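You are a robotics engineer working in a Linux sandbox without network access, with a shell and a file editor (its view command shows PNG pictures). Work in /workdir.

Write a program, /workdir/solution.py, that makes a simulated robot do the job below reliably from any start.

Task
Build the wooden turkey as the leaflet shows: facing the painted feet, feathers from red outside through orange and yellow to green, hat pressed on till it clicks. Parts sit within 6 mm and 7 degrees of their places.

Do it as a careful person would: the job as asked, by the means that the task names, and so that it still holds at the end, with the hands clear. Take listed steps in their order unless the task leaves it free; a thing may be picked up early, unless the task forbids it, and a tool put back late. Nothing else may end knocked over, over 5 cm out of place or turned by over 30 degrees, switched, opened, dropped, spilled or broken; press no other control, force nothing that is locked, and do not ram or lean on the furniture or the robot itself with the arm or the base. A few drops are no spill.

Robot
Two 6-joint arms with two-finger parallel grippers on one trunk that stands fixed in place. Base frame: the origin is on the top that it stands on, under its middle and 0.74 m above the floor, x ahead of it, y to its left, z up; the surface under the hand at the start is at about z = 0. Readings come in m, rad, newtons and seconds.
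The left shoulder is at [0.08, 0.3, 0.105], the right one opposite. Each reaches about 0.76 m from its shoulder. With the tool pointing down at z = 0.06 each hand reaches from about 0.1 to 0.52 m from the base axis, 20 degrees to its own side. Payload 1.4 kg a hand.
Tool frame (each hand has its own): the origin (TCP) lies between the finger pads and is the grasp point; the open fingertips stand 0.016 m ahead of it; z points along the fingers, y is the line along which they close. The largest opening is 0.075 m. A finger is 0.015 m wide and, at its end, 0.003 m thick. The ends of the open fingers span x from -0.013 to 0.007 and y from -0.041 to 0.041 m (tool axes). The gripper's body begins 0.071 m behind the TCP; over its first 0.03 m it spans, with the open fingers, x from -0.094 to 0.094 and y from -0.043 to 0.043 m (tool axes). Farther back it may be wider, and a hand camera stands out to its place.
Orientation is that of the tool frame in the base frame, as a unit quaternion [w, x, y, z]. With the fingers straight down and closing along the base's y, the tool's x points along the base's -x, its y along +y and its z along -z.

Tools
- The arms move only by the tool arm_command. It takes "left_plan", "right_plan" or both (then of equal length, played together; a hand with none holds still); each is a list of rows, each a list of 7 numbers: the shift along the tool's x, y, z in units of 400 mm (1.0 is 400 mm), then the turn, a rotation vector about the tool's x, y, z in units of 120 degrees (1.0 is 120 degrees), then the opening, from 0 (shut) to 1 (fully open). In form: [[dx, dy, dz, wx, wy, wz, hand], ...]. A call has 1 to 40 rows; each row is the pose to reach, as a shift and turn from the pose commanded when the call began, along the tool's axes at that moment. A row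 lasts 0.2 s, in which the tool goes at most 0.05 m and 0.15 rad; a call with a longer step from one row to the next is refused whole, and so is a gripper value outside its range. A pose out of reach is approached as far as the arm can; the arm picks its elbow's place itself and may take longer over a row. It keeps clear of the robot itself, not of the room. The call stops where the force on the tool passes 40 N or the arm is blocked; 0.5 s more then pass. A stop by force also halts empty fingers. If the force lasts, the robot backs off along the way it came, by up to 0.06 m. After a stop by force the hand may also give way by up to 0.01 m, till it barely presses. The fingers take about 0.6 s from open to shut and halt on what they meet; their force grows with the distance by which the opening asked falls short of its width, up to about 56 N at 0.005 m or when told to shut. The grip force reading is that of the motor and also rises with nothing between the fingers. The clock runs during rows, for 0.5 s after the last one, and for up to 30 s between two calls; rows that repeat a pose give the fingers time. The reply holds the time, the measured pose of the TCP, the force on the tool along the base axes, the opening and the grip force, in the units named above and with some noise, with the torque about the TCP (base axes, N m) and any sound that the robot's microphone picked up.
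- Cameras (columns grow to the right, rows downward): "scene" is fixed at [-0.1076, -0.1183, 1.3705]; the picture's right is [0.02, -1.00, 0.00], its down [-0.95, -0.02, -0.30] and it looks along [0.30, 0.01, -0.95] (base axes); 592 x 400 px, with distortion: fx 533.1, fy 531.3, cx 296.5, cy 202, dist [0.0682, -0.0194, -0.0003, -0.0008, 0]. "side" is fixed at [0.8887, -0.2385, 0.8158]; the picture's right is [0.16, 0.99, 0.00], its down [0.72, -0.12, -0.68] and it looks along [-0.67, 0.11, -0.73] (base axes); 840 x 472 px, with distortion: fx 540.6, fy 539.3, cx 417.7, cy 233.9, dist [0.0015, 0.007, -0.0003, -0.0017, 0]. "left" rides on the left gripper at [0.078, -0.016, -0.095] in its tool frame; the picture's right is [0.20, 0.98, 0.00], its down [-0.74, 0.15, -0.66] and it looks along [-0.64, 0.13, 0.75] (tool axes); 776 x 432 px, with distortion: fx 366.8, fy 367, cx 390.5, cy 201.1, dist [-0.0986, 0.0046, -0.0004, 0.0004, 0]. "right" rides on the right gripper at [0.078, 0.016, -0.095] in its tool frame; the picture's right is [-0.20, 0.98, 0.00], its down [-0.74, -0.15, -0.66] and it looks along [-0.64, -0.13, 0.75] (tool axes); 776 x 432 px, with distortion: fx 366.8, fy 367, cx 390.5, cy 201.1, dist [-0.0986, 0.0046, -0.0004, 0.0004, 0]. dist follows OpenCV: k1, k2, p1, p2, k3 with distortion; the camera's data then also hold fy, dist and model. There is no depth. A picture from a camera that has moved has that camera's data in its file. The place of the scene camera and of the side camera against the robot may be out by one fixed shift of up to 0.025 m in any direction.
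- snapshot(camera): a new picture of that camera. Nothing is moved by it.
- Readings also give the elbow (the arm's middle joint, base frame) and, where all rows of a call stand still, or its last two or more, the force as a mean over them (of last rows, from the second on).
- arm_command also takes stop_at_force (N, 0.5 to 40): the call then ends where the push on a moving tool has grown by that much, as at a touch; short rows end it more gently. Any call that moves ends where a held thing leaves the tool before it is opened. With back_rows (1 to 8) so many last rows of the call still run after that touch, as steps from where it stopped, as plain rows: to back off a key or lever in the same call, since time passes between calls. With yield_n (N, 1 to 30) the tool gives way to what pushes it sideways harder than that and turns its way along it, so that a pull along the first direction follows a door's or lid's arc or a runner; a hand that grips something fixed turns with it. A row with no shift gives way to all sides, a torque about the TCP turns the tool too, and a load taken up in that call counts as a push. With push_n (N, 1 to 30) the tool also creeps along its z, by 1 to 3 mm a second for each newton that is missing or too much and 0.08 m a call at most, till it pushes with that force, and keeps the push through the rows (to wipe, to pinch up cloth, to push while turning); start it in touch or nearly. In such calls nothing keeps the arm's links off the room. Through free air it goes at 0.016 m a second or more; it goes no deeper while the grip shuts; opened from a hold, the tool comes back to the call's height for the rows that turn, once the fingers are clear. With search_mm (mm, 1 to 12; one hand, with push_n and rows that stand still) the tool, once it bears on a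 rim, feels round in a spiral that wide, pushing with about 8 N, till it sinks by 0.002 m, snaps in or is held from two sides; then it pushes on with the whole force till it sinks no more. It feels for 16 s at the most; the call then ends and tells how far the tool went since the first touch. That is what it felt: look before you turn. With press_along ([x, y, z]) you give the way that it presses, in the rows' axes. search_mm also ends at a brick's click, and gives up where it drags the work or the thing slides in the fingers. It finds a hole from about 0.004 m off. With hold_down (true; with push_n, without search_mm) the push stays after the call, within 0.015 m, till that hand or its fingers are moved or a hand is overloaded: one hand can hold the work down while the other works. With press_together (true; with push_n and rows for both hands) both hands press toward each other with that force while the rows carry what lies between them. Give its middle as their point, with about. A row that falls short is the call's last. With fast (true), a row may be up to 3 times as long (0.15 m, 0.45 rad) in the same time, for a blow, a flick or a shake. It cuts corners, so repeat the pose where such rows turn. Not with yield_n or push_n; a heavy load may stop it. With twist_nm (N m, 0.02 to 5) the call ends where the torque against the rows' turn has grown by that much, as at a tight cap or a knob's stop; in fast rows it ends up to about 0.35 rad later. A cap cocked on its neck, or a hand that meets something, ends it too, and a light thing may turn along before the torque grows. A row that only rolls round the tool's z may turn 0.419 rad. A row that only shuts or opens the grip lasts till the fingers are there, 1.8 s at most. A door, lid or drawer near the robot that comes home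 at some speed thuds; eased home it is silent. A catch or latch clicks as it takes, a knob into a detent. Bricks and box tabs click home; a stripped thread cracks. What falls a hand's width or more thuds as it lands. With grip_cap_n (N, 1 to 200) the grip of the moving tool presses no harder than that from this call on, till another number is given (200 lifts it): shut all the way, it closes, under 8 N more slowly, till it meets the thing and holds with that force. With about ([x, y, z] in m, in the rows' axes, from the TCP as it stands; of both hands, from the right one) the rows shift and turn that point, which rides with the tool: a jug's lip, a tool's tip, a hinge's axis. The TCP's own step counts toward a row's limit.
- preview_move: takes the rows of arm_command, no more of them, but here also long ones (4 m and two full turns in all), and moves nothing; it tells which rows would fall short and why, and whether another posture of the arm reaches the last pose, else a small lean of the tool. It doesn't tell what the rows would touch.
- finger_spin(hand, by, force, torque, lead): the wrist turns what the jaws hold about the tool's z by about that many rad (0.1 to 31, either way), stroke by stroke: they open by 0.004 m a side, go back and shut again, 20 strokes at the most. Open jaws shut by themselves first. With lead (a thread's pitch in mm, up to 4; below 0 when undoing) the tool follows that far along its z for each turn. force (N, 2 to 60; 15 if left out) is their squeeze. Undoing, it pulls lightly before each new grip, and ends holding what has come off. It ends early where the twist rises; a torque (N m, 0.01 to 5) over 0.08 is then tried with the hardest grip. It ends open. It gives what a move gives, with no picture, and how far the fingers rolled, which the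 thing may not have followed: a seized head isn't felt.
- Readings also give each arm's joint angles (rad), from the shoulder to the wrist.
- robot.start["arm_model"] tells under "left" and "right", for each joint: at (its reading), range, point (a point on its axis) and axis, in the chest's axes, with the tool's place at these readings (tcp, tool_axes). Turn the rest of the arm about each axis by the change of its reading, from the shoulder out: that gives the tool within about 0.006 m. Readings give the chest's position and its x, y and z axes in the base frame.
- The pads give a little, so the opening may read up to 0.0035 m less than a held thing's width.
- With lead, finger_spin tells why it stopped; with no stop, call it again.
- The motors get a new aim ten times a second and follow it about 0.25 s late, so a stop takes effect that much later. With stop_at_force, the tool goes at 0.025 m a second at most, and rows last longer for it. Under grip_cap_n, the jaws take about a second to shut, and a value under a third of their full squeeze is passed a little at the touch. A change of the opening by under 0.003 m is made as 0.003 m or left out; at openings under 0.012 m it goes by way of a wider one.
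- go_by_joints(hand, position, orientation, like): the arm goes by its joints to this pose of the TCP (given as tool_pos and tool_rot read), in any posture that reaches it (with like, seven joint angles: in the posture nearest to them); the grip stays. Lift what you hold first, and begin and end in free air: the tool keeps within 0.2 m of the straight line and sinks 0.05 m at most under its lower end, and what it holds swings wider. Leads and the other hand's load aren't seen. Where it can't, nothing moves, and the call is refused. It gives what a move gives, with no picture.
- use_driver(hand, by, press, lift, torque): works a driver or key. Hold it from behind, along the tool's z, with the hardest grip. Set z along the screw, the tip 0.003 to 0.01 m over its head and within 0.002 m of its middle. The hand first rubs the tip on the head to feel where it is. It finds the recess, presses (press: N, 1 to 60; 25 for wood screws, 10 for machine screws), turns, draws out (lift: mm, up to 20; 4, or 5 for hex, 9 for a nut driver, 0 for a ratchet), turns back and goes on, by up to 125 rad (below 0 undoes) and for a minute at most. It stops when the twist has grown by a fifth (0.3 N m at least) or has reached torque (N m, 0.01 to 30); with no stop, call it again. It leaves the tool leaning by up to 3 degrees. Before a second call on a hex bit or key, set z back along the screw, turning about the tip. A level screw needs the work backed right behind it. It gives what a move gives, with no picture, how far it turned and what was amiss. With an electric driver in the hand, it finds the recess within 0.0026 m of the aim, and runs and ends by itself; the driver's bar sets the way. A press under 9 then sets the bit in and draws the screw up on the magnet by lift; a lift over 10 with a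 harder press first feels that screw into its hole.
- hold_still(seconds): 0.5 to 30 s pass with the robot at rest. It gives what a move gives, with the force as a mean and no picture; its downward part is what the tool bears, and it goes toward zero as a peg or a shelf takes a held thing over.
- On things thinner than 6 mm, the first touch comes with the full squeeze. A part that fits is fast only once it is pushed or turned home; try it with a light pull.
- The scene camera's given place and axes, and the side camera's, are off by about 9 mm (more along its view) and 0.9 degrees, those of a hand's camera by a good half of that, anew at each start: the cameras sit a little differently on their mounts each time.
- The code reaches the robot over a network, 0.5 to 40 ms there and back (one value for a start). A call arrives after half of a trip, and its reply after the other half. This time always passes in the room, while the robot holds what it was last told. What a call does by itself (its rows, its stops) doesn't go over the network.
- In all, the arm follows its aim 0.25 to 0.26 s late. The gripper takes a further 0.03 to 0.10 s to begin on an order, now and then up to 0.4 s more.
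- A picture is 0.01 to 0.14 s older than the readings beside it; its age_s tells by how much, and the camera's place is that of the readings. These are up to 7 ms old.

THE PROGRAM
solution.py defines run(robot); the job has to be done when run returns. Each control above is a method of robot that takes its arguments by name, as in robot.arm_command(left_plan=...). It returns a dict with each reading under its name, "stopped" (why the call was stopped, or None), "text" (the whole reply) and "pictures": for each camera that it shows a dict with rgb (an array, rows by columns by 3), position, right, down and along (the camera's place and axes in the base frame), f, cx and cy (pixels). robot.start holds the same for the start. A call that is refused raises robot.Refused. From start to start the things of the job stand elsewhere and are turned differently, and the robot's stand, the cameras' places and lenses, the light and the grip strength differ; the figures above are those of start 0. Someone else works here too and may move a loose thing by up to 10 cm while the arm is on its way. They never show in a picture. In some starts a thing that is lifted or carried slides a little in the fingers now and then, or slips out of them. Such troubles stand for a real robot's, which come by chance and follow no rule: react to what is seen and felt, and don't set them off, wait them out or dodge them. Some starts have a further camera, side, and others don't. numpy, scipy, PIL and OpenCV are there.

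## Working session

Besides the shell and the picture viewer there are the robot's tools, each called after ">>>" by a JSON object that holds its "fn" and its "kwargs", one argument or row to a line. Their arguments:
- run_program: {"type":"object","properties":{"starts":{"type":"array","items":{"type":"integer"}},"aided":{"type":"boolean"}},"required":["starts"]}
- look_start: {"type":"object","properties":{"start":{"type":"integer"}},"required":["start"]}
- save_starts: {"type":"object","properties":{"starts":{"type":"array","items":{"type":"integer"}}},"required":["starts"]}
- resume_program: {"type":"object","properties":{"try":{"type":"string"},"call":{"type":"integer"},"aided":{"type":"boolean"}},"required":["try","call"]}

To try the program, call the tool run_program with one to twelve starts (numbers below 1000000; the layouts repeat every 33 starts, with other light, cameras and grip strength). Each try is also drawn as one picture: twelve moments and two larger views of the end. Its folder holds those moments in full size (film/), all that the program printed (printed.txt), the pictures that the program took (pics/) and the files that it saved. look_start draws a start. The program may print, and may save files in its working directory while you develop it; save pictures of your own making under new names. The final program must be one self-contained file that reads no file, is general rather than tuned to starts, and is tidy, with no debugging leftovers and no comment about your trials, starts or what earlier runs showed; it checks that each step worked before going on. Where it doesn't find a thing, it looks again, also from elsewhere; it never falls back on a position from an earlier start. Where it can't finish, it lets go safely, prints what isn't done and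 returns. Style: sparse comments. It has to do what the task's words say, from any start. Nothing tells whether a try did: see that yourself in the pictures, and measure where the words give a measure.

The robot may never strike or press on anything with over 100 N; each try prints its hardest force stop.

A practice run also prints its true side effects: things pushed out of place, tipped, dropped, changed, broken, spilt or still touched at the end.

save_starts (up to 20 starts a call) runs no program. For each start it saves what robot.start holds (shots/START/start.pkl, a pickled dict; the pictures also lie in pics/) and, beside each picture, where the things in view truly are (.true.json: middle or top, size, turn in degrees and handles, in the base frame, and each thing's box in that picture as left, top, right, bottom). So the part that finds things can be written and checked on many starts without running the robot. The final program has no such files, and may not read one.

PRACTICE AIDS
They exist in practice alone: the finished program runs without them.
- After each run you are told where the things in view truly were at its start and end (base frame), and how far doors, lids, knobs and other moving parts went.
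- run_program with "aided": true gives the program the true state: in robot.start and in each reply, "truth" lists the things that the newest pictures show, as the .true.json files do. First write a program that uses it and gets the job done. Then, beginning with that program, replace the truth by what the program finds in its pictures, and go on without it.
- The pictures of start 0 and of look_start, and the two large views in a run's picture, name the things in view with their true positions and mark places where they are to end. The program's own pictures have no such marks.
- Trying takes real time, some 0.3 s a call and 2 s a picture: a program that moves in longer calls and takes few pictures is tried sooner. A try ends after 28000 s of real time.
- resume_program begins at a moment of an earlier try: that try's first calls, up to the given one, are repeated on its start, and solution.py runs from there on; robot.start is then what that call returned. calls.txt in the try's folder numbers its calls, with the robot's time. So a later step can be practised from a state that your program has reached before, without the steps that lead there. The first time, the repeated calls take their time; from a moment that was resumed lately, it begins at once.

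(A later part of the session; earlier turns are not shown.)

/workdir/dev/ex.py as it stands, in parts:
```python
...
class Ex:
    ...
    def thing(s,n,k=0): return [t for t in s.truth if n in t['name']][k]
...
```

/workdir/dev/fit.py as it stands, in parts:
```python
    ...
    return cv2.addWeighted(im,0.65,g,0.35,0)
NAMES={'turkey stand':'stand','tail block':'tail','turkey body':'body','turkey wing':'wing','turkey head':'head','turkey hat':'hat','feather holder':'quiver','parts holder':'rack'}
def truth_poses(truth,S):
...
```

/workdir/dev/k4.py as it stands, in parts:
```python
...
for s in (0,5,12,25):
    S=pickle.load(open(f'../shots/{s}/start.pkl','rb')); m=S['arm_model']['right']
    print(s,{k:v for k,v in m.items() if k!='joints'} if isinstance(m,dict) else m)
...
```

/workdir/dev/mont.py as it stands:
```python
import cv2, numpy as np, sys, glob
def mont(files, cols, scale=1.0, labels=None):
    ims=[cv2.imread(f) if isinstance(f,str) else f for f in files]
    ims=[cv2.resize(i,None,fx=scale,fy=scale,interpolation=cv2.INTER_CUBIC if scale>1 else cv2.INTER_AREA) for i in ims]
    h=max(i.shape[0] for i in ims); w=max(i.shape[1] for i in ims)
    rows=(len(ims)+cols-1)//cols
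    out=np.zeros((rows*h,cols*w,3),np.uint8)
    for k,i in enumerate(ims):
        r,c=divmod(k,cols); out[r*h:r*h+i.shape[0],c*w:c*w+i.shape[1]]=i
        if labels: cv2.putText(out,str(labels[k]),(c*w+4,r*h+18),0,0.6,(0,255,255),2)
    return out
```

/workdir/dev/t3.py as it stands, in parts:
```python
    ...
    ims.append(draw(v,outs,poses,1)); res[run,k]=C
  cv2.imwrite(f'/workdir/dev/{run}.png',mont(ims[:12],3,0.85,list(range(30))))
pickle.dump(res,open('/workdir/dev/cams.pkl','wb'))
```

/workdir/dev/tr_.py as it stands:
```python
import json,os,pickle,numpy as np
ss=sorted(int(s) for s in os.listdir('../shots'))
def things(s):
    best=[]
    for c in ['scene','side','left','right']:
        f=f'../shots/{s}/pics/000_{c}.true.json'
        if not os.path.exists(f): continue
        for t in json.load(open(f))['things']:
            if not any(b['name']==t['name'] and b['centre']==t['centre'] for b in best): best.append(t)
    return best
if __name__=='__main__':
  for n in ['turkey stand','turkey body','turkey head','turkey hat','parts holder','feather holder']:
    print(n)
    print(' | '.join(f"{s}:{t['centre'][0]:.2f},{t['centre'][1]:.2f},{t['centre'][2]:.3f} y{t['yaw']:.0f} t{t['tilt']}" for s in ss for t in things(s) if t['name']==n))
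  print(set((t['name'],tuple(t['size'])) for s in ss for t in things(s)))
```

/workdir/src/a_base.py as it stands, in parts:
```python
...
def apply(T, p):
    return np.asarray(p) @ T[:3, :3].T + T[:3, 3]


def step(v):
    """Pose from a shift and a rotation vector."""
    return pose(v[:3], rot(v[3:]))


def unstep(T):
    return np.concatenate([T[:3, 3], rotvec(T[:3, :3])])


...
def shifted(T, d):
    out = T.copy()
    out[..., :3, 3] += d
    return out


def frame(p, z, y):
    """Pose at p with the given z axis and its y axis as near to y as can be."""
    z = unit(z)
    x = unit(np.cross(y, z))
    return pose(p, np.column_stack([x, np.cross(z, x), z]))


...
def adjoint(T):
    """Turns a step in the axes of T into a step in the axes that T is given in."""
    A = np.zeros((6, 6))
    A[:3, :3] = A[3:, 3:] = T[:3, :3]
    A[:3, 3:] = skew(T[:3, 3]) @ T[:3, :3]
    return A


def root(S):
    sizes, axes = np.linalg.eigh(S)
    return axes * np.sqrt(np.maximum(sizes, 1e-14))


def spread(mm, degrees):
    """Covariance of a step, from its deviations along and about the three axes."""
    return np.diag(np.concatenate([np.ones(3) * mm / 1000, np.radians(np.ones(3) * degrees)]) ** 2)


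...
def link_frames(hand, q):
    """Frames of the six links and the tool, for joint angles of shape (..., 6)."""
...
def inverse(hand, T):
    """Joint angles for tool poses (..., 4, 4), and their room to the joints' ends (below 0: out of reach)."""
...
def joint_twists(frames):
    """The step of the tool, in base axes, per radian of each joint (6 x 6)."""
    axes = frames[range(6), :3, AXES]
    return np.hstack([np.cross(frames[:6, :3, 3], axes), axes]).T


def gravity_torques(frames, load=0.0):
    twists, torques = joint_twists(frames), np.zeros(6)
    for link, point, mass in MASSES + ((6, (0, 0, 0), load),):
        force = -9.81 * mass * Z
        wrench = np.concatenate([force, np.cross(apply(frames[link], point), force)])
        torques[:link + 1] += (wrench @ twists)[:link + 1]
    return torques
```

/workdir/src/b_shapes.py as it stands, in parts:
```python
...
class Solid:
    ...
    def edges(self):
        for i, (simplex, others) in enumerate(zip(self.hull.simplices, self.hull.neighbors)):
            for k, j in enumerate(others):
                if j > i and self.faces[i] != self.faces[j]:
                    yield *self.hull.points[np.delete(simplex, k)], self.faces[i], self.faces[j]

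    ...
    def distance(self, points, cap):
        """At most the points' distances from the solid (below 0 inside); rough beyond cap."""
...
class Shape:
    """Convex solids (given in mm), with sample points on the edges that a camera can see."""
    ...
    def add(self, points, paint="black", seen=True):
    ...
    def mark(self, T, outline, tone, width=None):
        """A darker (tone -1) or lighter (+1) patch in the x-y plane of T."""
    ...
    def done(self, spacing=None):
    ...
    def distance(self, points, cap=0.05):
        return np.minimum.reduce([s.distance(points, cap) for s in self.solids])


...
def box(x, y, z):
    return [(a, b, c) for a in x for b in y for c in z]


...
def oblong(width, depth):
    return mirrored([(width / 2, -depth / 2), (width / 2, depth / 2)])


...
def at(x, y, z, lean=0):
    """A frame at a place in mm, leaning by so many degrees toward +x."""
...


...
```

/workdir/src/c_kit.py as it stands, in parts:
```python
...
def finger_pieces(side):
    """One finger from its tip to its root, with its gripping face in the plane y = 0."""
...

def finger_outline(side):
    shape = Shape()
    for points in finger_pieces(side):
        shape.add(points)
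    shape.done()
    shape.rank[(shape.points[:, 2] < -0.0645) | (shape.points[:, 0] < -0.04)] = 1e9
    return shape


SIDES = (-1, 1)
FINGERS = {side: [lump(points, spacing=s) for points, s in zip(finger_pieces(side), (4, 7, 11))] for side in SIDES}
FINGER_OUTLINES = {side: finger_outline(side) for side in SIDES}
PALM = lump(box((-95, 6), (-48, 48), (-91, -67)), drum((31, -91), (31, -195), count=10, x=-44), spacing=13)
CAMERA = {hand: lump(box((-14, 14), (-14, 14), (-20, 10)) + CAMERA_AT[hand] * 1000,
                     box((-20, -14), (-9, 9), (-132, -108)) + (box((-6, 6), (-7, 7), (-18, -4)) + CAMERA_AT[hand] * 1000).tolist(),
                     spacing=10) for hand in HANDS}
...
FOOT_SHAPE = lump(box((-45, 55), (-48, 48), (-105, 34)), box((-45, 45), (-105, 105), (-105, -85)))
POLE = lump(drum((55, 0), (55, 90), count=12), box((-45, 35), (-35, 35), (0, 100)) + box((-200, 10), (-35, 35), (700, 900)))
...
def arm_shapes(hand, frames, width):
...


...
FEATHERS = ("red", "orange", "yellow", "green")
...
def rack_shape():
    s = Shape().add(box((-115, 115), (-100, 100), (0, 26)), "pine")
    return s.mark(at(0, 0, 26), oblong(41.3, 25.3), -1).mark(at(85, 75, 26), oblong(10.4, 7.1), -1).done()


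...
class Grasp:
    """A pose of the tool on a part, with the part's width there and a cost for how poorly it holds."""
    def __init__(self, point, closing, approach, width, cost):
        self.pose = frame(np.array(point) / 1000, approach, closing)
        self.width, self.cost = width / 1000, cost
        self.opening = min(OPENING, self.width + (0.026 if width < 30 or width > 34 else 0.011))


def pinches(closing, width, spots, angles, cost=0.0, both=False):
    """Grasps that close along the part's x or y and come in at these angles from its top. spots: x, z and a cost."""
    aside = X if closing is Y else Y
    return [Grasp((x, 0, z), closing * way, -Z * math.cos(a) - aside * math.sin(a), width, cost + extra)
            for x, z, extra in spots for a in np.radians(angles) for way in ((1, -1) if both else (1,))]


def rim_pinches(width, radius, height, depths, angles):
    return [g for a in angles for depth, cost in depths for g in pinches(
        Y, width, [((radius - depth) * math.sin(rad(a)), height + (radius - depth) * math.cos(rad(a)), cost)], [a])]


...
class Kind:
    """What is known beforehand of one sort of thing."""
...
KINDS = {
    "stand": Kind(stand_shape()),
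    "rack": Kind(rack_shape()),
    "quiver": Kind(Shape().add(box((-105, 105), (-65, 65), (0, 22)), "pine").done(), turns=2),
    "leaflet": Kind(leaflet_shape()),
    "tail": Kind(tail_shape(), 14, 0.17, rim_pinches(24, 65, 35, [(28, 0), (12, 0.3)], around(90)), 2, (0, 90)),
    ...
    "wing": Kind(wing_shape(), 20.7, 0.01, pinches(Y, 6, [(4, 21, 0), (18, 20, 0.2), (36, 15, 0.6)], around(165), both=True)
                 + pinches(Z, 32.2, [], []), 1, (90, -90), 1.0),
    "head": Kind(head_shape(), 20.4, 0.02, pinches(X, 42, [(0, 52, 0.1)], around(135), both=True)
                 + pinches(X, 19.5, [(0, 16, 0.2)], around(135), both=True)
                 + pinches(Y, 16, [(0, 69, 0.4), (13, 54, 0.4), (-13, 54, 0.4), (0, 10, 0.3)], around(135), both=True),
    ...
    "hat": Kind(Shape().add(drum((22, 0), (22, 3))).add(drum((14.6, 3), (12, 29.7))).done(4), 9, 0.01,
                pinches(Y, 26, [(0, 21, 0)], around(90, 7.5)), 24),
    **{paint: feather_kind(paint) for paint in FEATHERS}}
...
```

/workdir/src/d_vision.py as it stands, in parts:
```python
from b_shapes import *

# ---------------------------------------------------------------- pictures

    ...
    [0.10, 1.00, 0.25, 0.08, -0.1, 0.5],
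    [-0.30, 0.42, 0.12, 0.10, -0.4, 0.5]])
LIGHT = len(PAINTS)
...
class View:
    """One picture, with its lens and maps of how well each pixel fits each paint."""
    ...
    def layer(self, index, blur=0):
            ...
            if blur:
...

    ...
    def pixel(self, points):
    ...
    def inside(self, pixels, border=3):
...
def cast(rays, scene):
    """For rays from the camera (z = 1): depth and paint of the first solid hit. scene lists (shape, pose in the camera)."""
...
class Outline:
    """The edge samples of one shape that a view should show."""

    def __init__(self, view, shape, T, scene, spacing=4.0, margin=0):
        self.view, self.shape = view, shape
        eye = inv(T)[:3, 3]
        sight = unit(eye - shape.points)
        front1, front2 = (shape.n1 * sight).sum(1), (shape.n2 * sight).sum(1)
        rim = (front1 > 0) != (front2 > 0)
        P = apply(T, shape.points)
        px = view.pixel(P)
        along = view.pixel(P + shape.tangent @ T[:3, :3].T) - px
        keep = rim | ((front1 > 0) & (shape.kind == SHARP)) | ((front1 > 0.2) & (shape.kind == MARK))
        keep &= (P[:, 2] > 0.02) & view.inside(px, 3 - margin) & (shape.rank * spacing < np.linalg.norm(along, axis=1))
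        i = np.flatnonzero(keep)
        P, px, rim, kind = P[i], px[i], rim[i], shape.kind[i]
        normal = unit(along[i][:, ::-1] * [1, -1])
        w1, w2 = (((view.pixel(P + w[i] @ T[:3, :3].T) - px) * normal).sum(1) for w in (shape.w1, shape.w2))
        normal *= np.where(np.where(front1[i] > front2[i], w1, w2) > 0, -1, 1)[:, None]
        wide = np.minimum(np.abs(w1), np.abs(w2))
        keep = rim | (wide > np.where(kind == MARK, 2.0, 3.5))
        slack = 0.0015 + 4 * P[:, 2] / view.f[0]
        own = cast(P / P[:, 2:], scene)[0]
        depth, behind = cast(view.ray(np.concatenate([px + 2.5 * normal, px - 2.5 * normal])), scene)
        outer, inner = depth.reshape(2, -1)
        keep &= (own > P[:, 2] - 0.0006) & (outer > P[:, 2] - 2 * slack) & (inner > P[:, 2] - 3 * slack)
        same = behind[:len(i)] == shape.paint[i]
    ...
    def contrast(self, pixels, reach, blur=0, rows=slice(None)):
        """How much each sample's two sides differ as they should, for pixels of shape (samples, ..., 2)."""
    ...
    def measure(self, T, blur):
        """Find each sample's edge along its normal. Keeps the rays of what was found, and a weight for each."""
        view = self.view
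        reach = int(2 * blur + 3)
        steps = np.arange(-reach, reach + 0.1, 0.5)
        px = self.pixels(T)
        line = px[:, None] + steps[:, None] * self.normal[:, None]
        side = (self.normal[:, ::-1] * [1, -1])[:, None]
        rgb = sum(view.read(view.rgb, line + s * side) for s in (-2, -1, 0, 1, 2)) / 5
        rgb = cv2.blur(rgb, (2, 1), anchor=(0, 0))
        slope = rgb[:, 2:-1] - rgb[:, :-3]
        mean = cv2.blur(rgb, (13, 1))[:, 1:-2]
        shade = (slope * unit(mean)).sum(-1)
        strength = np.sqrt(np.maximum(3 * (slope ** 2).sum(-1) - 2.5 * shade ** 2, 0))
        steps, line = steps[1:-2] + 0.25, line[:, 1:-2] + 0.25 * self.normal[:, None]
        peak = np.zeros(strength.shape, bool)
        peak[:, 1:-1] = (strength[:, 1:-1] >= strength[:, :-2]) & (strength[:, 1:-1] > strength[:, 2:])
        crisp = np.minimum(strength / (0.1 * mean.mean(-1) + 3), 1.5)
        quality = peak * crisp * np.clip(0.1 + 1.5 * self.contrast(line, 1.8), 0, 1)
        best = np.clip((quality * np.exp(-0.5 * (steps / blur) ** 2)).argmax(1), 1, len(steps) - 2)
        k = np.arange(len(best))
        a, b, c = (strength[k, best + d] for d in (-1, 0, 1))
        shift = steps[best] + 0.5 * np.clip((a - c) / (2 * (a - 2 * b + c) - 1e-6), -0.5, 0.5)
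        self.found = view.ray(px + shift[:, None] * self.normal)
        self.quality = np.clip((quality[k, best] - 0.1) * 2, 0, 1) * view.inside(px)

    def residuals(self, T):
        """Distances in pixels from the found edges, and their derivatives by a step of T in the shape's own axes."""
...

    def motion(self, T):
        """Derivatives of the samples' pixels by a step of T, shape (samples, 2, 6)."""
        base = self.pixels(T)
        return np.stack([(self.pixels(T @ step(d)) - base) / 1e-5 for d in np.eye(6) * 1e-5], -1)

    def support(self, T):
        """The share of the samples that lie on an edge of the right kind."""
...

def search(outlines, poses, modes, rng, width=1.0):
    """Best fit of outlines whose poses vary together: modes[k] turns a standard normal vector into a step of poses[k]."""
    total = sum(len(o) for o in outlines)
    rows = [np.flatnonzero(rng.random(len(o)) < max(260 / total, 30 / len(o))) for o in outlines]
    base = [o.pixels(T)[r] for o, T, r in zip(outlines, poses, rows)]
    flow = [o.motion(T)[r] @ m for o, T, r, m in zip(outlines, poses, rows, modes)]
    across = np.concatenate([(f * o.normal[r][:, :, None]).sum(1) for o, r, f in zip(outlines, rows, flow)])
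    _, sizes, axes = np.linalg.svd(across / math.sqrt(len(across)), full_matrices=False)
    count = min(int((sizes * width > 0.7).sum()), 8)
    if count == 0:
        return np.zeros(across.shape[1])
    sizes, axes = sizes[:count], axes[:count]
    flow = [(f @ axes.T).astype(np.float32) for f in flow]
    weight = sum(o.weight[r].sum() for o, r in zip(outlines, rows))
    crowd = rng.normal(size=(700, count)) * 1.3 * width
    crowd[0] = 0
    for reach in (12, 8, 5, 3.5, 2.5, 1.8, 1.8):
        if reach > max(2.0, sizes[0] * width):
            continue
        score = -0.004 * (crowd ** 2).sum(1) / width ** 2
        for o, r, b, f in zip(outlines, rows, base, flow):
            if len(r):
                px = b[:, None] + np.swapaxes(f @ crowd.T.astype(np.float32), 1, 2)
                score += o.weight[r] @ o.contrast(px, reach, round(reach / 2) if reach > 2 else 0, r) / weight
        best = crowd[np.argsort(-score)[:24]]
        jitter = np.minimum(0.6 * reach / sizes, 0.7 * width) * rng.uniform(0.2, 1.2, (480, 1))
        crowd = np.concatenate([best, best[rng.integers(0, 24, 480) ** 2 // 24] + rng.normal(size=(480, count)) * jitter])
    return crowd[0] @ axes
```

```bash
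cd /workdir; python - <<'E'
s=open('src/c_kit.py').read()
a=s.index('def pinches'); b=s.index('def rim_pinches')
s=s[:a]+'''def pinches(closing, width, spots, angles, both=False):
    """Grasps that close along one of the part's axes and come in at these angles about it. spots: x, z and a cost."""
    straight = Y if closing is Z else -Z
    return [Grasp((x, 0, z), closing * way, rot(closing * a) @ straight, width, cost)
            for x, z, cost in spots for a in np.radians(angles) for way in ((1, -1) if both else (1,))]


'''+s[b:]
s=s.replace("pinches(Z, 32.2, [], [])","pinches(Z, 32.4, [(15, 16.2, 0.6)], [-30, 0, 30, 150, 180, 210], both=True)")
s=s.replace("pinches(Y, 26, [(0, 21, 0)]","pinches(Y, 27.5, [(0, 21, 0)]")
s=s.replace("pinches(X, 19.5, [(0, 16, 0.2)]","pinches(X, 19.5, [(0, 14, 0.2)]")
s=s.replace('''    s = Shape().add(box((-115, 115), (-100, 100), (0, 26)), "pine")
    return s.mark(at(0, 0, 26), oblong(41.3, 25.3), -1).mark(at(85, 75, 26), oblong(10.4, 7.1), -1).done()
''','''    return Shape().add(box((-115, 115), (-100, 100), (0, 26)), "pine").mark(at(0, 0, 26), oblong(41.3, 25.3), -1).done()
''').replace('"rack": Kind(rack_shape()),','"rack": Kind(rack_shape(), turns=2),')
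s=s.replace('''        self.opening = min(OPENING, self.width + (0.026 if width < 30 or width > 34 else 0.011))
''','')
open('src/c_kit.py','w').write(s)

s=open('src/d_vision.py').read()
s=s.replace('from b_shapes import *','from c_kit import *')
s=s.replace("    [-0.30, 0.42, 0.12, 0.10, -0.4, 0.5]])","    [-0.30, 0.42, 0.12, 0.10, -0.4, 0.5],\n    [0.00, -0.03, 0.08, 0.04, 0.4, 0.25]])")
a=s.index('def search(')
s=s[:a]+'''def search(outline, T, modes, rng):
    """The normal vector z for which the outline at T @ step(modes @ z) fits the picture best, and how far it may stray in pixels."""
    rows = np.flatnonzero(rng.random(len(outline)) < 220 / len(outline))
    base, flow = outline.pixels(T)[rows], outline.motion(T)[rows] @ modes
    across = (flow * outline.normal[rows][:, :, None]).sum(1)
    _, sizes, axes = np.linalg.svd(across / math.sqrt(len(rows)), full_matrices=False)
    count = int((sizes > 0.6).sum())
    if count == 0:
        return np.zeros(6), sizes[0]
    sizes, axes = sizes[:count], axes[:count]
    flow = (flow @ axes.T).astype(np.float32)
    weight = outline.weight[rows] / outline.weight[rows].sum()
    crowd = rng.normal(size=(600 if sizes[0] > 3 else 200, count)) * 1.3
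    crowd[0] = 0
    for reach in (12, 8, 5, 3.5, 2.5, 1.8, 1.8):
        if reach > max(2.0, sizes[0]):
            continue
        pixels = base[:, None] + np.swapaxes(flow @ crowd.T.astype(np.float32), 1, 2)
        score = weight @ outline.contrast(pixels, reach, round(reach / 2) if reach > 2 else 0, rows) - 0.005 * (crowd ** 2).sum(1)
        best, size = crowd[np.argsort(-score)[:24]], len(crowd) * 2 // 3 if len(crowd) > 450 else len(crowd) - 24
        jitter = np.minimum(0.6 * reach / sizes, 0.7) * rng.uniform(0.2, 1.2, (size, 1))
        crowd = np.concatenate([best, best[rng.integers(0, 24, size) ** 2 // 24] + rng.normal(size=(size, count)) * jitter])
    return crowd[0] @ axes, sizes[0]


class Fit:
    """Where a shape shows in a view, near the pose T (in the camera) with covariance S."""

    def __init__(self, view, shape, T, S, others, rng):
        self.support = self.size = 0.0
        modes, guess = root(S), T
        outline = Outline(view, shape, T, others + [(shape, T)])
        if outline.weight.sum() < 10:
            return
        z, self.stray = search(outline, T, modes, rng)
        for blur in (2.0, 1.3, 1.0):
            T = guess @ step(modes @ z)
            if np.abs(outline.pixels(T) - outline.pixels(outline.made)).max() > 2.5:
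                outline = Outline(view, shape, T, others + [(shape, T)])
                if outline.weight.sum() < 10:
                    return
            outline.measure(T, blur)
            for _ in range(3):
                self.information, pull = outline.normal_equations(guess @ step(modes @ z), blur)
                z = z + np.linalg.solve(np.eye(6) + modes.T @ self.information @ modes, modes.T @ pull - z)
        self.pose = guess @ step(modes @ z)
        self.pull = outline.normal_equations(self.pose, 1.0)[1]
        self.outline, self.surprise = outline, float(z @ z)
        self.size, self.support = outline.weight.sum(), outline.support(self.pose)

    def good(self, least=0.55):
        return self.support > least and self.support * self.size > 10 + 1.5 * min(self.stray, 20)
'''
s=s.replace('''    def motion(self, T):''','''    def normal_equations(self, T, blur):
        """Information and pull for a step of T; a swelling of the whole outline is allowed for."""
        r, J = self.residuals(T)
        w = self.quality * self.weight / (1 + (r / (0.6 * blur)) ** 2) ** 2
        w *= 1 / 0.5 ** 2 / (1 + w.sum() / 50)
        J = np.column_stack([J, ~self.vague])
        H, b = J.T @ (J * w[:, None]), J.T @ (w * r)
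        share = H[:6, 6] / (H[6, 6] + 1 / 0.25 ** 2)
        return H[:6, :6] - np.outer(share, H[6, :6]), b[:6] - share * b[6]

    def motion(self, T):''')
s=s.replace("def __init__(self, view, shape, T, scene, spacing=4.0, margin=0):\n        self.view, self.shape = view, shape","def __init__(self, view, shape, T, scene):\n        self.view, self.made = view, T")
s=s.replace("view.inside(px, 3 - margin) & (shape.rank * spacing < np.linalg.norm(along, axis=1))","view.inside(px)\n        length = np.linalg.norm(along, axis=1)\n        keep &= shape.rank * np.clip(length[keep].sum() / 250, 2.0, 5.0) < length")
s=s.replace('''        i = np.flatnonzero(keep)
        P, px''','''        i = np.flatnonzero(keep)
        if not len(i):
            self.index, self.weight = i, np.zeros(0)
            return
        P, px''')
open('src/d_vision.py','w').write(s)
E
cat > src/e_world.py <<'E'
from d_vision import *

# ---------------------------------------------------------------- what is believed of the world

STATES = 220
FLEX = np.array([0, 2, 2, 8, 8, 8]) / 1000
DRIFT = np.array([2, 1.5, 1.5, 3, 3, 4]) / 1000
BACKLASH = 0.003


class Belief:
    """A Kalman filter over the errors of the arms, the cameras and the things."""

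    def __init__(self):
        self.P, self.parts, self.used = np.zeros((STATES, STATES)), [], 0

    def allot(self, owner, cov):
        slot = slice(self.used, self.used + len(cov))
        self.used, self.P[slot, slot] = slot.stop, cov
        self.parts.append(owner)
        return slot

    def relative(self, base, node):
        """The pose of node in base, and the step in its own axes per change of the state."""
        T = node.pose()
        return inv(base.pose()) @ T, adjoint(inv(T)) @ (node.slope() - base.slope())

    def doubt(self, base, node):
        J = self.relative(base, node)[1]
        return J @ self.P @ J.T

    def update(self, base, node, measured, H, pull=0):
        """Take in that node stands at the measured pose in base, with information H."""
        total = np.zeros(STATES)
        for _ in range(3):
            T, J = self.relative(base, node)
            PJ = self.P @ J.T
            gain = PJ @ np.linalg.inv(np.eye(6) + H @ J @ PJ)
            change = gain @ (H @ (unstep(inv(T) @ measured) + J @ total) + pull) - total
            for part in self.parts:
                part.correct(change[part.slot])
            total += change
            if np.abs(change).max() < 0.004:
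                break
        self.P -= gain @ H @ PJ.T
        self.P = (self.P + self.P.T) / 2


class Node:
    """A pose that is known up to a small step, relative to a parent."""

    def __init__(self, belief, parent, local, cov):
        self.belief, self.parent, self.local = belief, parent, local
        self.slot = belief.allot(self, cov)

    def pose(self):
        return self.local if self.parent is None else self.parent.pose() @ self.local

    def slope(self):
        J = np.zeros((6, STATES)) if self.parent is None else self.parent.slope()
        J[:, self.slot] = adjoint(self.pose())
        return J

    def correct(self, change):
        self.local = self.local @ step(change)

    def loosen(self, cov):
        self.belief.P[self.slot, self.slot] += cov

    def reset(self, parent, local, cov):
        self.parent, self.local = parent, local
        self.belief.P[self.slot] = self.belief.P[:, self.slot] = 0
        self.loosen(cov)

    def rebase(self, parent, relabel=np.eye(4)):
        """Hang the node on another parent where it is, perhaps with its axes turned by a symmetry."""
        T, J = self.belief.relative(parent, self)
        F = np.eye(STATES)
        F[self.slot] = adjoint(inv(relabel)) @ J
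        self.belief.P = F @ self.belief.P @ F.T
        self.parent, self.local = parent, T @ relabel


class Arm:
    """An arm's tool frame, from its readings and what is learnt of their errors."""

    def __init__(self, belief, hand):
        self.hand, self.belief = hand, belief
        self.foot = Node(belief, None, pose(FOOT[hand]), spread(12, 0.9))
        self.errors = np.concatenate([np.zeros(6), FLEX, np.zeros(6)])
        self.slot = belief.allot(self, np.diag(np.concatenate([[0.025] * 3, [0.045] * 3, 0.5 * FLEX, DRIFT]) ** 2))
        self.q, self.slack, self.torques = None, np.zeros(6), np.zeros(6)
        self.width, self.held, self.cached = OPENING, None, None

    def base(self):
        return self.foot.local @ pose(-FOOT[self.hand])

    def read(self, tool):
        q = inverse(self.hand, tool)[0]
        moved = q - (q if self.q is None else self.q)
        self.q, self.cached = q, None
        self.torques = gravity_torques(link_frames(self.hand, q), self.held.kind.mass if self.held else 0)
        self.slack = self.slack_after(moved, self.torques)
        keep = np.exp(-np.abs(moved) / 0.15 - np.abs(moved).max() / 0.5)
        drift, P = np.arange(self.slot.stop - 6, self.slot.stop), self.belief.P
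        self.errors[12:] *= keep
        P[drift] *= keep[:, None]
        P[:, drift] *= keep
        P[drift, drift] += (1 - keep ** 2) * DRIFT ** 2

    def slack_after(self, moved, torques):
        return np.where(np.abs(torques) > 0.05, np.sign(torques) * BACKLASH, np.clip(self.slack - moved, -BACKLASH, BACKLASH))

    def bend(self, torques):
        return self.errors[:6] + self.errors[6:12] * torques + self.errors[12:]

    def angles(self):
        """The joints' true angles."""
        return self.q + self.bend(self.torques) + self.slack

    def frames(self, angles=None):
        if angles is not None:
            return self.base() @ link_frames(self.hand, angles)
        if self.cached is None:
            self.cached = self.frames(self.angles())
        return self.cached

    def pose(self):
        return self.frames()[6]

    def slope(self):
        J, twists = self.foot.slope(), joint_twists(self.frames())
        J[:, self.slot] = np.hstack([twists, twists * self.torques, twists])
        return J

    def correct(self, change):
        self.errors += change
        self.cached = None

    def solve(self, T):
        """True joint angles for tool poses, and their room to the ends of both the joints and their readings."""
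        q, room = inverse(self.hand, inv(self.base()) @ T)
        reading = q - self.errors[:6]
        return q, np.minimum(room, np.minimum(reading - Q_LOW, Q_HIGH - reading).min(-1))

    def shapes(self, angles=None):
        return arm_shapes(self.hand, self.frames(angles), self.width)


class Thing(Node):
    def __init__(self, belief, name):
        super().__init__(belief, None, np.eye(4), spread(0, 0))
        self.name, self.kind, self.shape = name, KINDS[name], KINDS[name].shape
        self.found = self.placed = False
        self.misses = self.sightings = 0

    def middle(self):
        return apply(self.pose(), self.shape.middle)

    def level_spread(self, T, mm, degrees, rise=0.3, tilt=None):
        """Covariance of a slide and a turn on a level top, for the thing at T."""
        tilt = (self.kind.wobble if self.kind.grasps else 0.1) if tilt is None else tilt
        A = adjoint(inv(T) @ pose(apply(T, self.shape.middle)))
        return A @ spread(np.array([mm, mm, rise]), np.array([tilt, tilt, degrees])) @ A.T

    def play(self):
        """Covariance of the part's pose in a socket."""
        lean = np.array([1.0, 0.5, 0.4] if self.kind.mass > 0.1 else [2.0, 2.5, 2.5])
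        A = adjoint(pose(-Z * self.kind.tenon / 2))
        return A @ spread(0.3, lean) @ A.T


class World:
    def __init__(self, start):
        self.rng = np.random.default_rng(0)
        self.belief = belief = Belief()
        self.ground = Node(belief, None, np.eye(4), spread(0, 0))
        self.arms = {hand: Arm(belief, hand) for hand in HANDS}
        self.things = [Thing(belief, name) for name in
                       ("stand", "rack", "quiver", "leaflet", "tail", "body", "wing", "wing", "head", "hat", "green") + FEATHERS[:3] * 2]
        self.cameras, self.mounts, self.balance = {}, {}, {}
        self.take_readings(start)
        for name, picture in start["pictures"].items():
            self.balance[name] = np.array([0.05, 0.05, 4.8, 1]) * 0.1
            view = View(name, picture, self.balance[name])
            if name not in HANDS:
                self.cameras[name] = Node(belief, None, view.given, spread(np.array([12, 12, 16]), 0.9))
                continue
            model = start["arm_model"][name]
            tool = frame(np.add(model["tcp"], start["chest position"]), *np.array(model["tool_axes"])[[2, 1]])
            self.mounts[name] = pose(CAMERA_AT[name], tool[:3, :3].T @ view.given[:3, :3])
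            self.cameras[name] = Node(belief, self.arms[name], self.mounts[name], spread(np.array([3.5, 3.5, 5]), 0.4))
            self.see_fingers(view)

    def named(self, name):
        return [t for t in self.things if t.name == name]

    def take_readings(self, reply):
        for hand, arm in self.arms.items():
            R = Rotation.from_quat(np.roll(reply[hand + "_tool_rot"], -1)).as_matrix()
            arm.read(pose(reply[hand + "_tool_pos"], R))
            arm.width = reply[hand + "_gripper_width"]

    def view_of(self, name, picture):
        view = View(name, picture, self.balance[name])
        if name in HANDS:
            self.arms[name].read(view.given @ inv(self.mounts[name]))
        return view

    def scene(self, name, without=None, C=None):
        """All that is known to be there, as shapes with poses in a camera."""
        C = inv(self.cameras[name].pose() if C is None else C)
        shapes = [(t.shape, t.pose()) for t in self.things if t.found and t is not without] + [(POLE, np.eye(4))]
        for hand, arm in self.arms.items():
            shapes += [(s, T) for s, T in arm.shapes() if hand != name or s is not CAMERA[hand]] + [(FOOT_SHAPE, arm.foot.local)]
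        return [(s, C @ T) for s, T in shapes]

    def see_fingers(self, view):
        """The open fingers' outlines tell how the camera sits on the hand."""
        arm, camera = self.arms[view.name], self.cameras[view.name]
        shape = open_fingers(round(arm.width, 3))
        T, J = self.belief.relative(camera, arm)
        fit = Fit(view, shape, T, J @ self.belief.P @ J.T, [(PALM, T)], self.rng)
        if fit.good(0.4):
            self.take_in(camera, arm, fit, spread(0.5, 0.2))

    def take_in(self, camera, node, fit, floor):
        soften = np.linalg.inv(np.eye(6) + fit.information @ floor)
        self.belief.update(camera, node, fit.pose, soften @ fit.information, soften @ fit.pull)

    def fit(self, view, thing, extra=0):
        T, J = self.belief.relative(self.cameras[view.name], thing)
        S = J @ self.belief.P @ J.T + spread(0.15, 0.1) + extra
        return Fit(view, thing.shape, T, S, self.scene(view.name, thing), self.rng)

    def track(self, view, thing):
        """Look for a thing where it should be, then around there. True: seen, False: missed, None: cannot tell."""
        fit = self.fit(view, thing)
        if fit.size < 10:
            return None
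        if fit.support < 0.8 or fit.surprise > 16:
            wider = self.leeway(thing)
            second = self.fit(view, thing, wider)
            if second.good(0.6) and second.support > fit.support + 0.12:
                thing.loosen(wider)
                fit = second
        if fit.good():
            self.take_in(self.cameras[view.name], thing, fit, spread(0.12, 0.12))
            thing.misses, thing.sightings = 0, thing.sightings + 1
            return True
        if fit.size > 35 and fit.support < 0.4:
            thing.misses += 1
            return False
        return None

    def leeway(self, thing):
        """How far a thing may have been nudged or have slid unnoticed."""
        if thing.parent is None:
            return thing.level_spread(thing.pose(), 8, 6)
        if isinstance(thing.parent, Arm):
            A = adjoint(inv(thing.local))
            return A @ spread(np.array([4, 0.3, 4]), np.array([0.7, 8, 0.7])) @ A.T
        return 2 * thing.play()

    def observe(self, view, only=None):
        return {t: self.track(view, t) for t in self.things if t.found and (t.name != "leaflet" if only is None else t in only)}
E
python - <<'E'
s=open('/workdir/src/c_kit.py').read()
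a=s.index('def finger_outline'); b=s.index('SIDES =')
s=s[:a]+'''def open_fingers(width):
    shape = Shape()
    for side in SIDES:
        for points in finger_pieces(side):
            shape.add(np.array(points) + Y * side * width * 500)
    shape.done()
    shape.rank[(shape.points[:, 2] < -0.0645) | (shape.points[:, 0] < -0.04)] = 1e9
    return shape


'''+s[b:]
s=s.replace('FINGER_OUTLINES = {side: finger_outline(side) for side in SIDES}\n','')
open('/workdir/src/c_kit.py','w').write(s)
import pickle,numpy as np
S=pickle.load(open('/workdir/shots/0/start.pkl','rb')); print(S.keys()); print({k:v for k,v in S['arm_model']['left'].items() if k!='joints'}); print(S['pictures']['left'].keys(),list(S['pictures']))
E
```

```text
dict_keys(['stopped', 'text', 't', 'left_tool_pos', 'left_tool_rot', 'left_wrist_force', 'left_torque', 'left_gripper_width', 'left_gripper_force', 'left_joint angles', 'left_elbow', 'right_tool_pos', 'right_tool_rot', 'right_wrist_force', 'right_torque', 'right_gripper_width', 'right_gripper_force', 'right_joint angles', 'right_elbow', 'chest position', 'chest axes', 'pictures', 'arm_model'])
{'at': [0.01065, 0.43529, 0.0, 1.28875, 1.42122, 1.56015, 0.01414], 'range': [[-2.58309, 3.01942], [-1.53589, 2.05949], [0.0, 0.0], [0.03491, 3.05433], [-1.53589, 1.53589], [0.03491, 3.10669], [-2.05949, 2.05949]], 'point': [[0.06, 0.3, -0.0409], [0.08, 0.2998, 0.0], [0.08, 0.2998, 0.0], [0.1913, 0.2986, 0.2394], [0.4426, 0.2959, 0.2613], [0.4818, 0.2955, 0.1872], [0.4422, 0.2956, 0.152]], 'axis': [[0.0, 0.0, -1.0], [0.0106, 0.9999, 0.0], [0.0, 0.0, 0.0], [0.0106, 0.9999, 0.0], [0.0106, 0.9999, 0.0], [0.9999, -0.0106, -0.0036], [0.0037, 0.0106, 0.9999]], 'slides': [False, False, False, False, False, False, False], 'tcp': [0.3977, 0.294, 0.0212], 'tool_axes':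 [[-1.0, -0.0034, 0.0038], [-0.0035, 0.9999, -0.0105], [-0.0037, -0.0106, -0.9999]]}
dict_keys(['position', 'right', 'down', 'along', 'f', 'cx', 'cy', 'fy', 'dist', 'model', 'age_s', 'rgb']) ['scene', 'right', 'left', 'side']
```

```bash
cd /workdir; sed -i 's/self.mounts\[name\] = pose(CAMERA_AT\[name\], tool\[:3, :3\].T @ view.given\[:3, :3\])/self.mounts[name] = inv(tool) @ view.given/' src/e_world.py
cat > src/f_find.py <<'E'
from e_world import *

# ---------------------------------------------------------------- finding things anywhere

AREA = ((-0.1, 0.85), (-0.9, 0.9))


class Finder:
    """Looks in one view for things whose place is not known."""

    def __init__(self, world, view):
        self.world, self.view = world, view
        self.camera = world.cameras[view.name]

    def hidden(self, paint):
        """Mask of the pixels that show the robot, or known things of this paint."""
        view = self.view
        grid = np.stack(np.meshgrid(np.arange(1, view.width, 4), np.arange(1, view.height, 4)), -1)
        seen = cast(view.ray(grid.reshape(-1, 2)), self.world.scene(view.name))[1].reshape(grid.shape[:2])
        robot = np.isin(seen, [PAINTS.index("grey"), PAINTS.index("black")]).astype(np.uint8)
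        mask = (seen == paint) | (cv2.dilate(robot, np.ones((3, 3), np.uint8)) > 0)
        return np.kron(mask, np.ones((4, 4), bool))[:view.height, :view.width]

    def on_tops(self, kind):
        """Poses at rest on the table where the picture has a patch of the kind's colour and shape."""
        view, C = self.view, self.camera.pose()
        cell = max(0.002, kind.shape.radius / 28)
        evidence = np.where(self.hidden(kind.paint), 0, view.layer(kind.paint) - 0.3).astype(np.float32)
        out = []
        for rest in kind.rests:
            level = apply(rest, kind.shape.middle)[2]
            origin = np.array([AREA[0][0], AREA[1][0]])
            xy = np.stack(np.meshgrid(np.arange(*AREA[0], cell), np.arange(*AREA[1], cell)), -1).astype(np.float32)
            P = apply(inv(C), np.dstack([xy, np.full(xy.shape[:2], level)]))
            px = view.pixel(P).astype(np.float32)
            top = cv2.remap(evidence, px, None, cv2.INTER_LINEAR) * (P[..., 2] > 0.05) * (np.abs(P[..., :2]).max(-1) < 1.3 * P[..., 2])
            soft = cv2.GaussianBlur(np.maximum(top, 0), (0, 0), 0.3 * kind.shape.radius / cell)
            size = int(kind.shape.radius / cell)
            peaks = np.argwhere((soft == cv2.dilate(soft, np.ones((size, size), np.uint8))) & (soft > 0.03))
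            pad = 3 * size
            top = np.pad(top.astype(np.float32), pad)
            for row, col in peaks[np.argsort(-soft[tuple(peaks.T)])[:5]]:
                spot = origin + np.array([col, row]) * cell
                for yaw in np.arange(0, 2 * math.pi / self.symmetry(kind, rest), rad(12)):
                    T = pose([*spot, 0], rot(Z * yaw)) @ rest
                    stamp = self.stamp(kind.shape, T, level, spot, cell, 2 * size)
                    scores = cv2.matchTemplate(top[row:row + 2 * pad + 1, col:col + 2 * pad + 1], stamp, cv2.TM_CCORR)
                    _, score, _, where = cv2.minMaxLoc(scores)
                    out.append((score, shifted(T, [*((np.array(where) - size) * cell), 0]), None))
        return out

    @staticmethod
    def symmetry(kind, rest):
        return len(kind.turns) if rest[2, 2] > 0.99 else 1

    def stamp(self, shape, T, level, spot, cell, half):
        """The shape's shadow from the camera on a level plane: weights that reward it filled and its surround empty."""
        eye, mask = self.camera.pose()[:3, 3], np.zeros((2 * half + 1,) * 2, np.uint8)
        for solid in shape.solids:
            if solid.paint == shape.solids[0].paint:
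                P = apply(T, solid.corners) - eye
                flat = (eye + P * ((level - eye[2]) / np.minimum(P[:, 2:], -0.01)))[:, :2]
                cv2.fillConvexPoly(mask, cv2.convexHull(np.rint(((flat - spot) / cell + half) * 8).astype(np.int32)), 1, shift=3)
        ring = cv2.dilate(mask, np.ones((7, 7), np.uint8)) - mask
        return (mask / max(mask.sum(), 1) - 0.7 * ring / max(ring.sum(), 1)).astype(np.float32)

    def in_holders(self, thing):
        """Poses in the holders' free sockets, by how well the picture's colour fits there."""
        out, C = [], inv(self.camera.pose())
        scene = self.world.scene(self.view.name)
        for holder in self.world.things:
            for name, socket in HOLDS.get(holder.name, ()) if holder.found else ():
                for T in (holder.pose() @ t @ socket for t in holder.kind.turns):
                    if name != ("feather" if thing.name in FEATHERS else thing.name) or self.taken(thing, T, holder):
                        continue
                    P = apply(C @ T, (thing.shape.probes[thing.shape.probes[:, 2] > 0.005] - thing.shape.middle) * 0.8 + thing.shape.middle)
                    px = self.view.pixel(P)
                    shown = (P[:, 2] > 0.03) & self.view.inside(px)
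                    shown[shown] = cast(P[shown] / P[shown, 2:], scene)[0] > P[shown, 2]
                    if shown.mean() > 0.4:
                        out.append((self.view.read(self.view.layer(thing.kind.paint), px[shown]).mean() - 0.1, T, holder))
        return out

    def taken(self, thing, T, holder=None):
        """Would the thing at T cut into another one?"""
        points = apply(T, np.vstack([thing.shape.middle, (thing.shape.corners + thing.shape.middle) / 2]))
        return any(t.shape.distance(apply(inv(t.pose()), points)).min() < -0.001 for t in self.world.things
                   if t.found and t is not thing and t is not holder)

    def find(self, thing):
        world, view, best = self.world, self.view, None
        guesses = sorted(self.in_holders(thing) + self.on_tops(thing.kind), key=lambda g: -g[0])
        tried = []
        for score, T, holder in guesses:
            if score < 0.15 or len(tried) == 5 or (best and score < 0.6 * best[3]):
                break
            if self.taken(thing, T, holder) or any(d < 0.02 and a < 0.45 for d, a in (gap(T, U) for U in tried)):
                continue
            tried.append(T)
            if holder:
                thing.reset(holder, inv(holder.pose()) @ T, thing.play())
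            else:
                thing.reset(None, T, thing.level_spread(T, 4 + 40 * thing.shape.radius, 7))
            fit = world.fit(view, thing)
            merit = fit.support + 0.5 * score + (0.1 if holder else 0)
            if fit.good(0.6) and (best is None or merit > best[0]):
                best = merit, fit, holder, score, T
        if best is None:
            return False
        _, fit, holder, _, T = best
        if holder:
            thing.reset(holder, inv(holder.pose()) @ T, thing.play())
        else:
            thing.reset(None, T, thing.level_spread(T, 60, 20))
        world.take_in(self.camera, thing, fit, spread(0.3, 0.3))
        thing.found, thing.misses, thing.sightings, thing.support = True, 0, 1, fit.support
        return True

    def find_missing(self):
        absent = set()
        for thing in self.world.things:
            if not thing.found and thing.name not in absent and not self.find(thing):
                absent.add(thing.name)
E
cat > dev/dv.py <<'E'
import sys; sys.path.insert(0,'/workdir/src'); sys.path.insert(0,'/workdir/dev')
from f_find import *
import pickle,time
from mont import mont
np.set_printoptions(precision=1,suppress=True,linewidth=190)
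NAMES={'turkey stand':'stand','tail block':'tail','turkey body':'body','turkey wing':'wing','turkey head':'head','turkey hat':'hat','feather holder':'quiver','parts holder':'rack','turkey leaflet':'leaflet'}
def tname(t): return NAMES.get(t['name'],t['name'].split()[0])
def overlay(world,view,scale=2,robot=False):
    im=cv2.resize(view.rgb[...,::-1].astype(np.uint8),None,fx=scale,fy=scale,interpolation=cv2.INTER_CUBIC)
    for t in world.things:
        if not t.found: continue
        T=inv(world.cameras[view.name].pose())@t.pose()
        o=Outline(view,t.shape,T,world.scene(view.name))
        if not len(o): continue
        o.support(T); good=(np.abs(o.residuals(T)[0])<1.2)&(o.quality>0.2)
        for p,g,v in zip((o.pixels(T)+0.5)*scale-0.5,good,o.vague): cv2.circle(im,tuple(np.rint(p*8).astype(int)),7,((255,255,0) if v else (0,255,0)) if g else (255,0,255),-1,cv2.LINE_AA,3)
    if robot:
        for s,T in world.scene(view.name):
            if any(s is t.shape for t in world.things): continue
            for so in s.solids:
                for a,b,_,_ in so.edges():
                    P=apply(T,np.linspace(a,b,6))
                    if P[:,2].min()>0.03: cv2.polylines(im,[np.rint(view.pixel(P)*scale).astype(np.int32)],False,(0,200,255),1,cv2.LINE_AA)
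    return im
def compare(world,truth):
    """errors of the found things after a rigid plane alignment"""
    pairs=[]
    for t in world.things:
        c=[u for u in truth if tname(u)==t.name]
        if t.found and c:
            u=min(c,key=lambda u:np.linalg.norm(t.middle()-u['centre']))
            if np.linalg.norm(t.middle()-u['centre'])<0.07 or len(c)==len(world.named(t.name)): pairs.append((t,u))
    A=np.array([t.middle()[:2] for t,u in pairs]); B=np.array([u['centre'][:2] for t,u in pairs]); k=np.linalg.norm(A-B-np.median(A-B,0),axis=1)<0.02
    a,b=A[k]-A[k].mean(0),B[k]-B[k].mean(0); th=math.atan2((a[:,0]*b[:,1]-a[:,1]*b[:,0]).sum(),(a*b).sum())
    W=pose([*B[k].mean(0),0],rot(Z*th))@pose([*-A[k].mean(0),0]); out={}
    for t,u in pairs:
        T=W@t.pose(); yaw=math.degrees(math.atan2(T[1,0],T[0,0])); per=360/len(t.kind.turns)
        out[t]=((apply(T,t.shape.middle)-u['centre'])*1000,(yaw-u['yaw']+per/2)%per-per/2 if t.name!='hat' else 0,math.degrees(math.acos(min(1,T[2,2])))-u['tilt'])
    return out,W
E
cat > dev/f1.py <<'E'
from dv import *
import tr_
ims=[]
for s in map(int,sys.argv[1:]) if len(sys.argv)>1 else tr_.ss:
    S=pickle.load(open(f'../shots/{s}/start.pkl','rb')); t0=time.time(); w=World(S); t1=time.time(); vs=[]
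    for c in ('scene','side'):
        v=w.view_of(c,S['pictures'][c]); r=w.observe(v); Finder(w,v).find_missing(); vs.append(v)
    out,W=compare(w,tr_.things(s))
    print(s,f'{t1-t0:.1f} {time.time()-t1:.1f}s','missing',[t.name for t in w.things if not t.found],'bad',[(t.name,e[0].round(),round(e[1]),round(e[2])) for t,e in out.items() if np.linalg.norm(e[0])>5 or abs(e[1])>6 or abs(e[2])>8],'min sup',min((round(t.support,2),t.name) for t in w.things if t.found))
    ims+=[overlay(w,v,1.5,True) for v in vs]
cv2.imwrite('a.png',mont([ims[0],ims[1]],1))
E
cd dev; python f1.py 0 1 2
```

```text
0 0.2 4.3s missing ['wing', 'wing'] bad [('head', array([-1., -0.,  6.]), -180, -7)] min sup (0.73, 'quiver')
1 0.2 3.9s missing [] bad [] min sup (0.7, 'quiver')
2 0.2 4.9s missing ['body'] bad [] min sup (0.64, 'wing')
```

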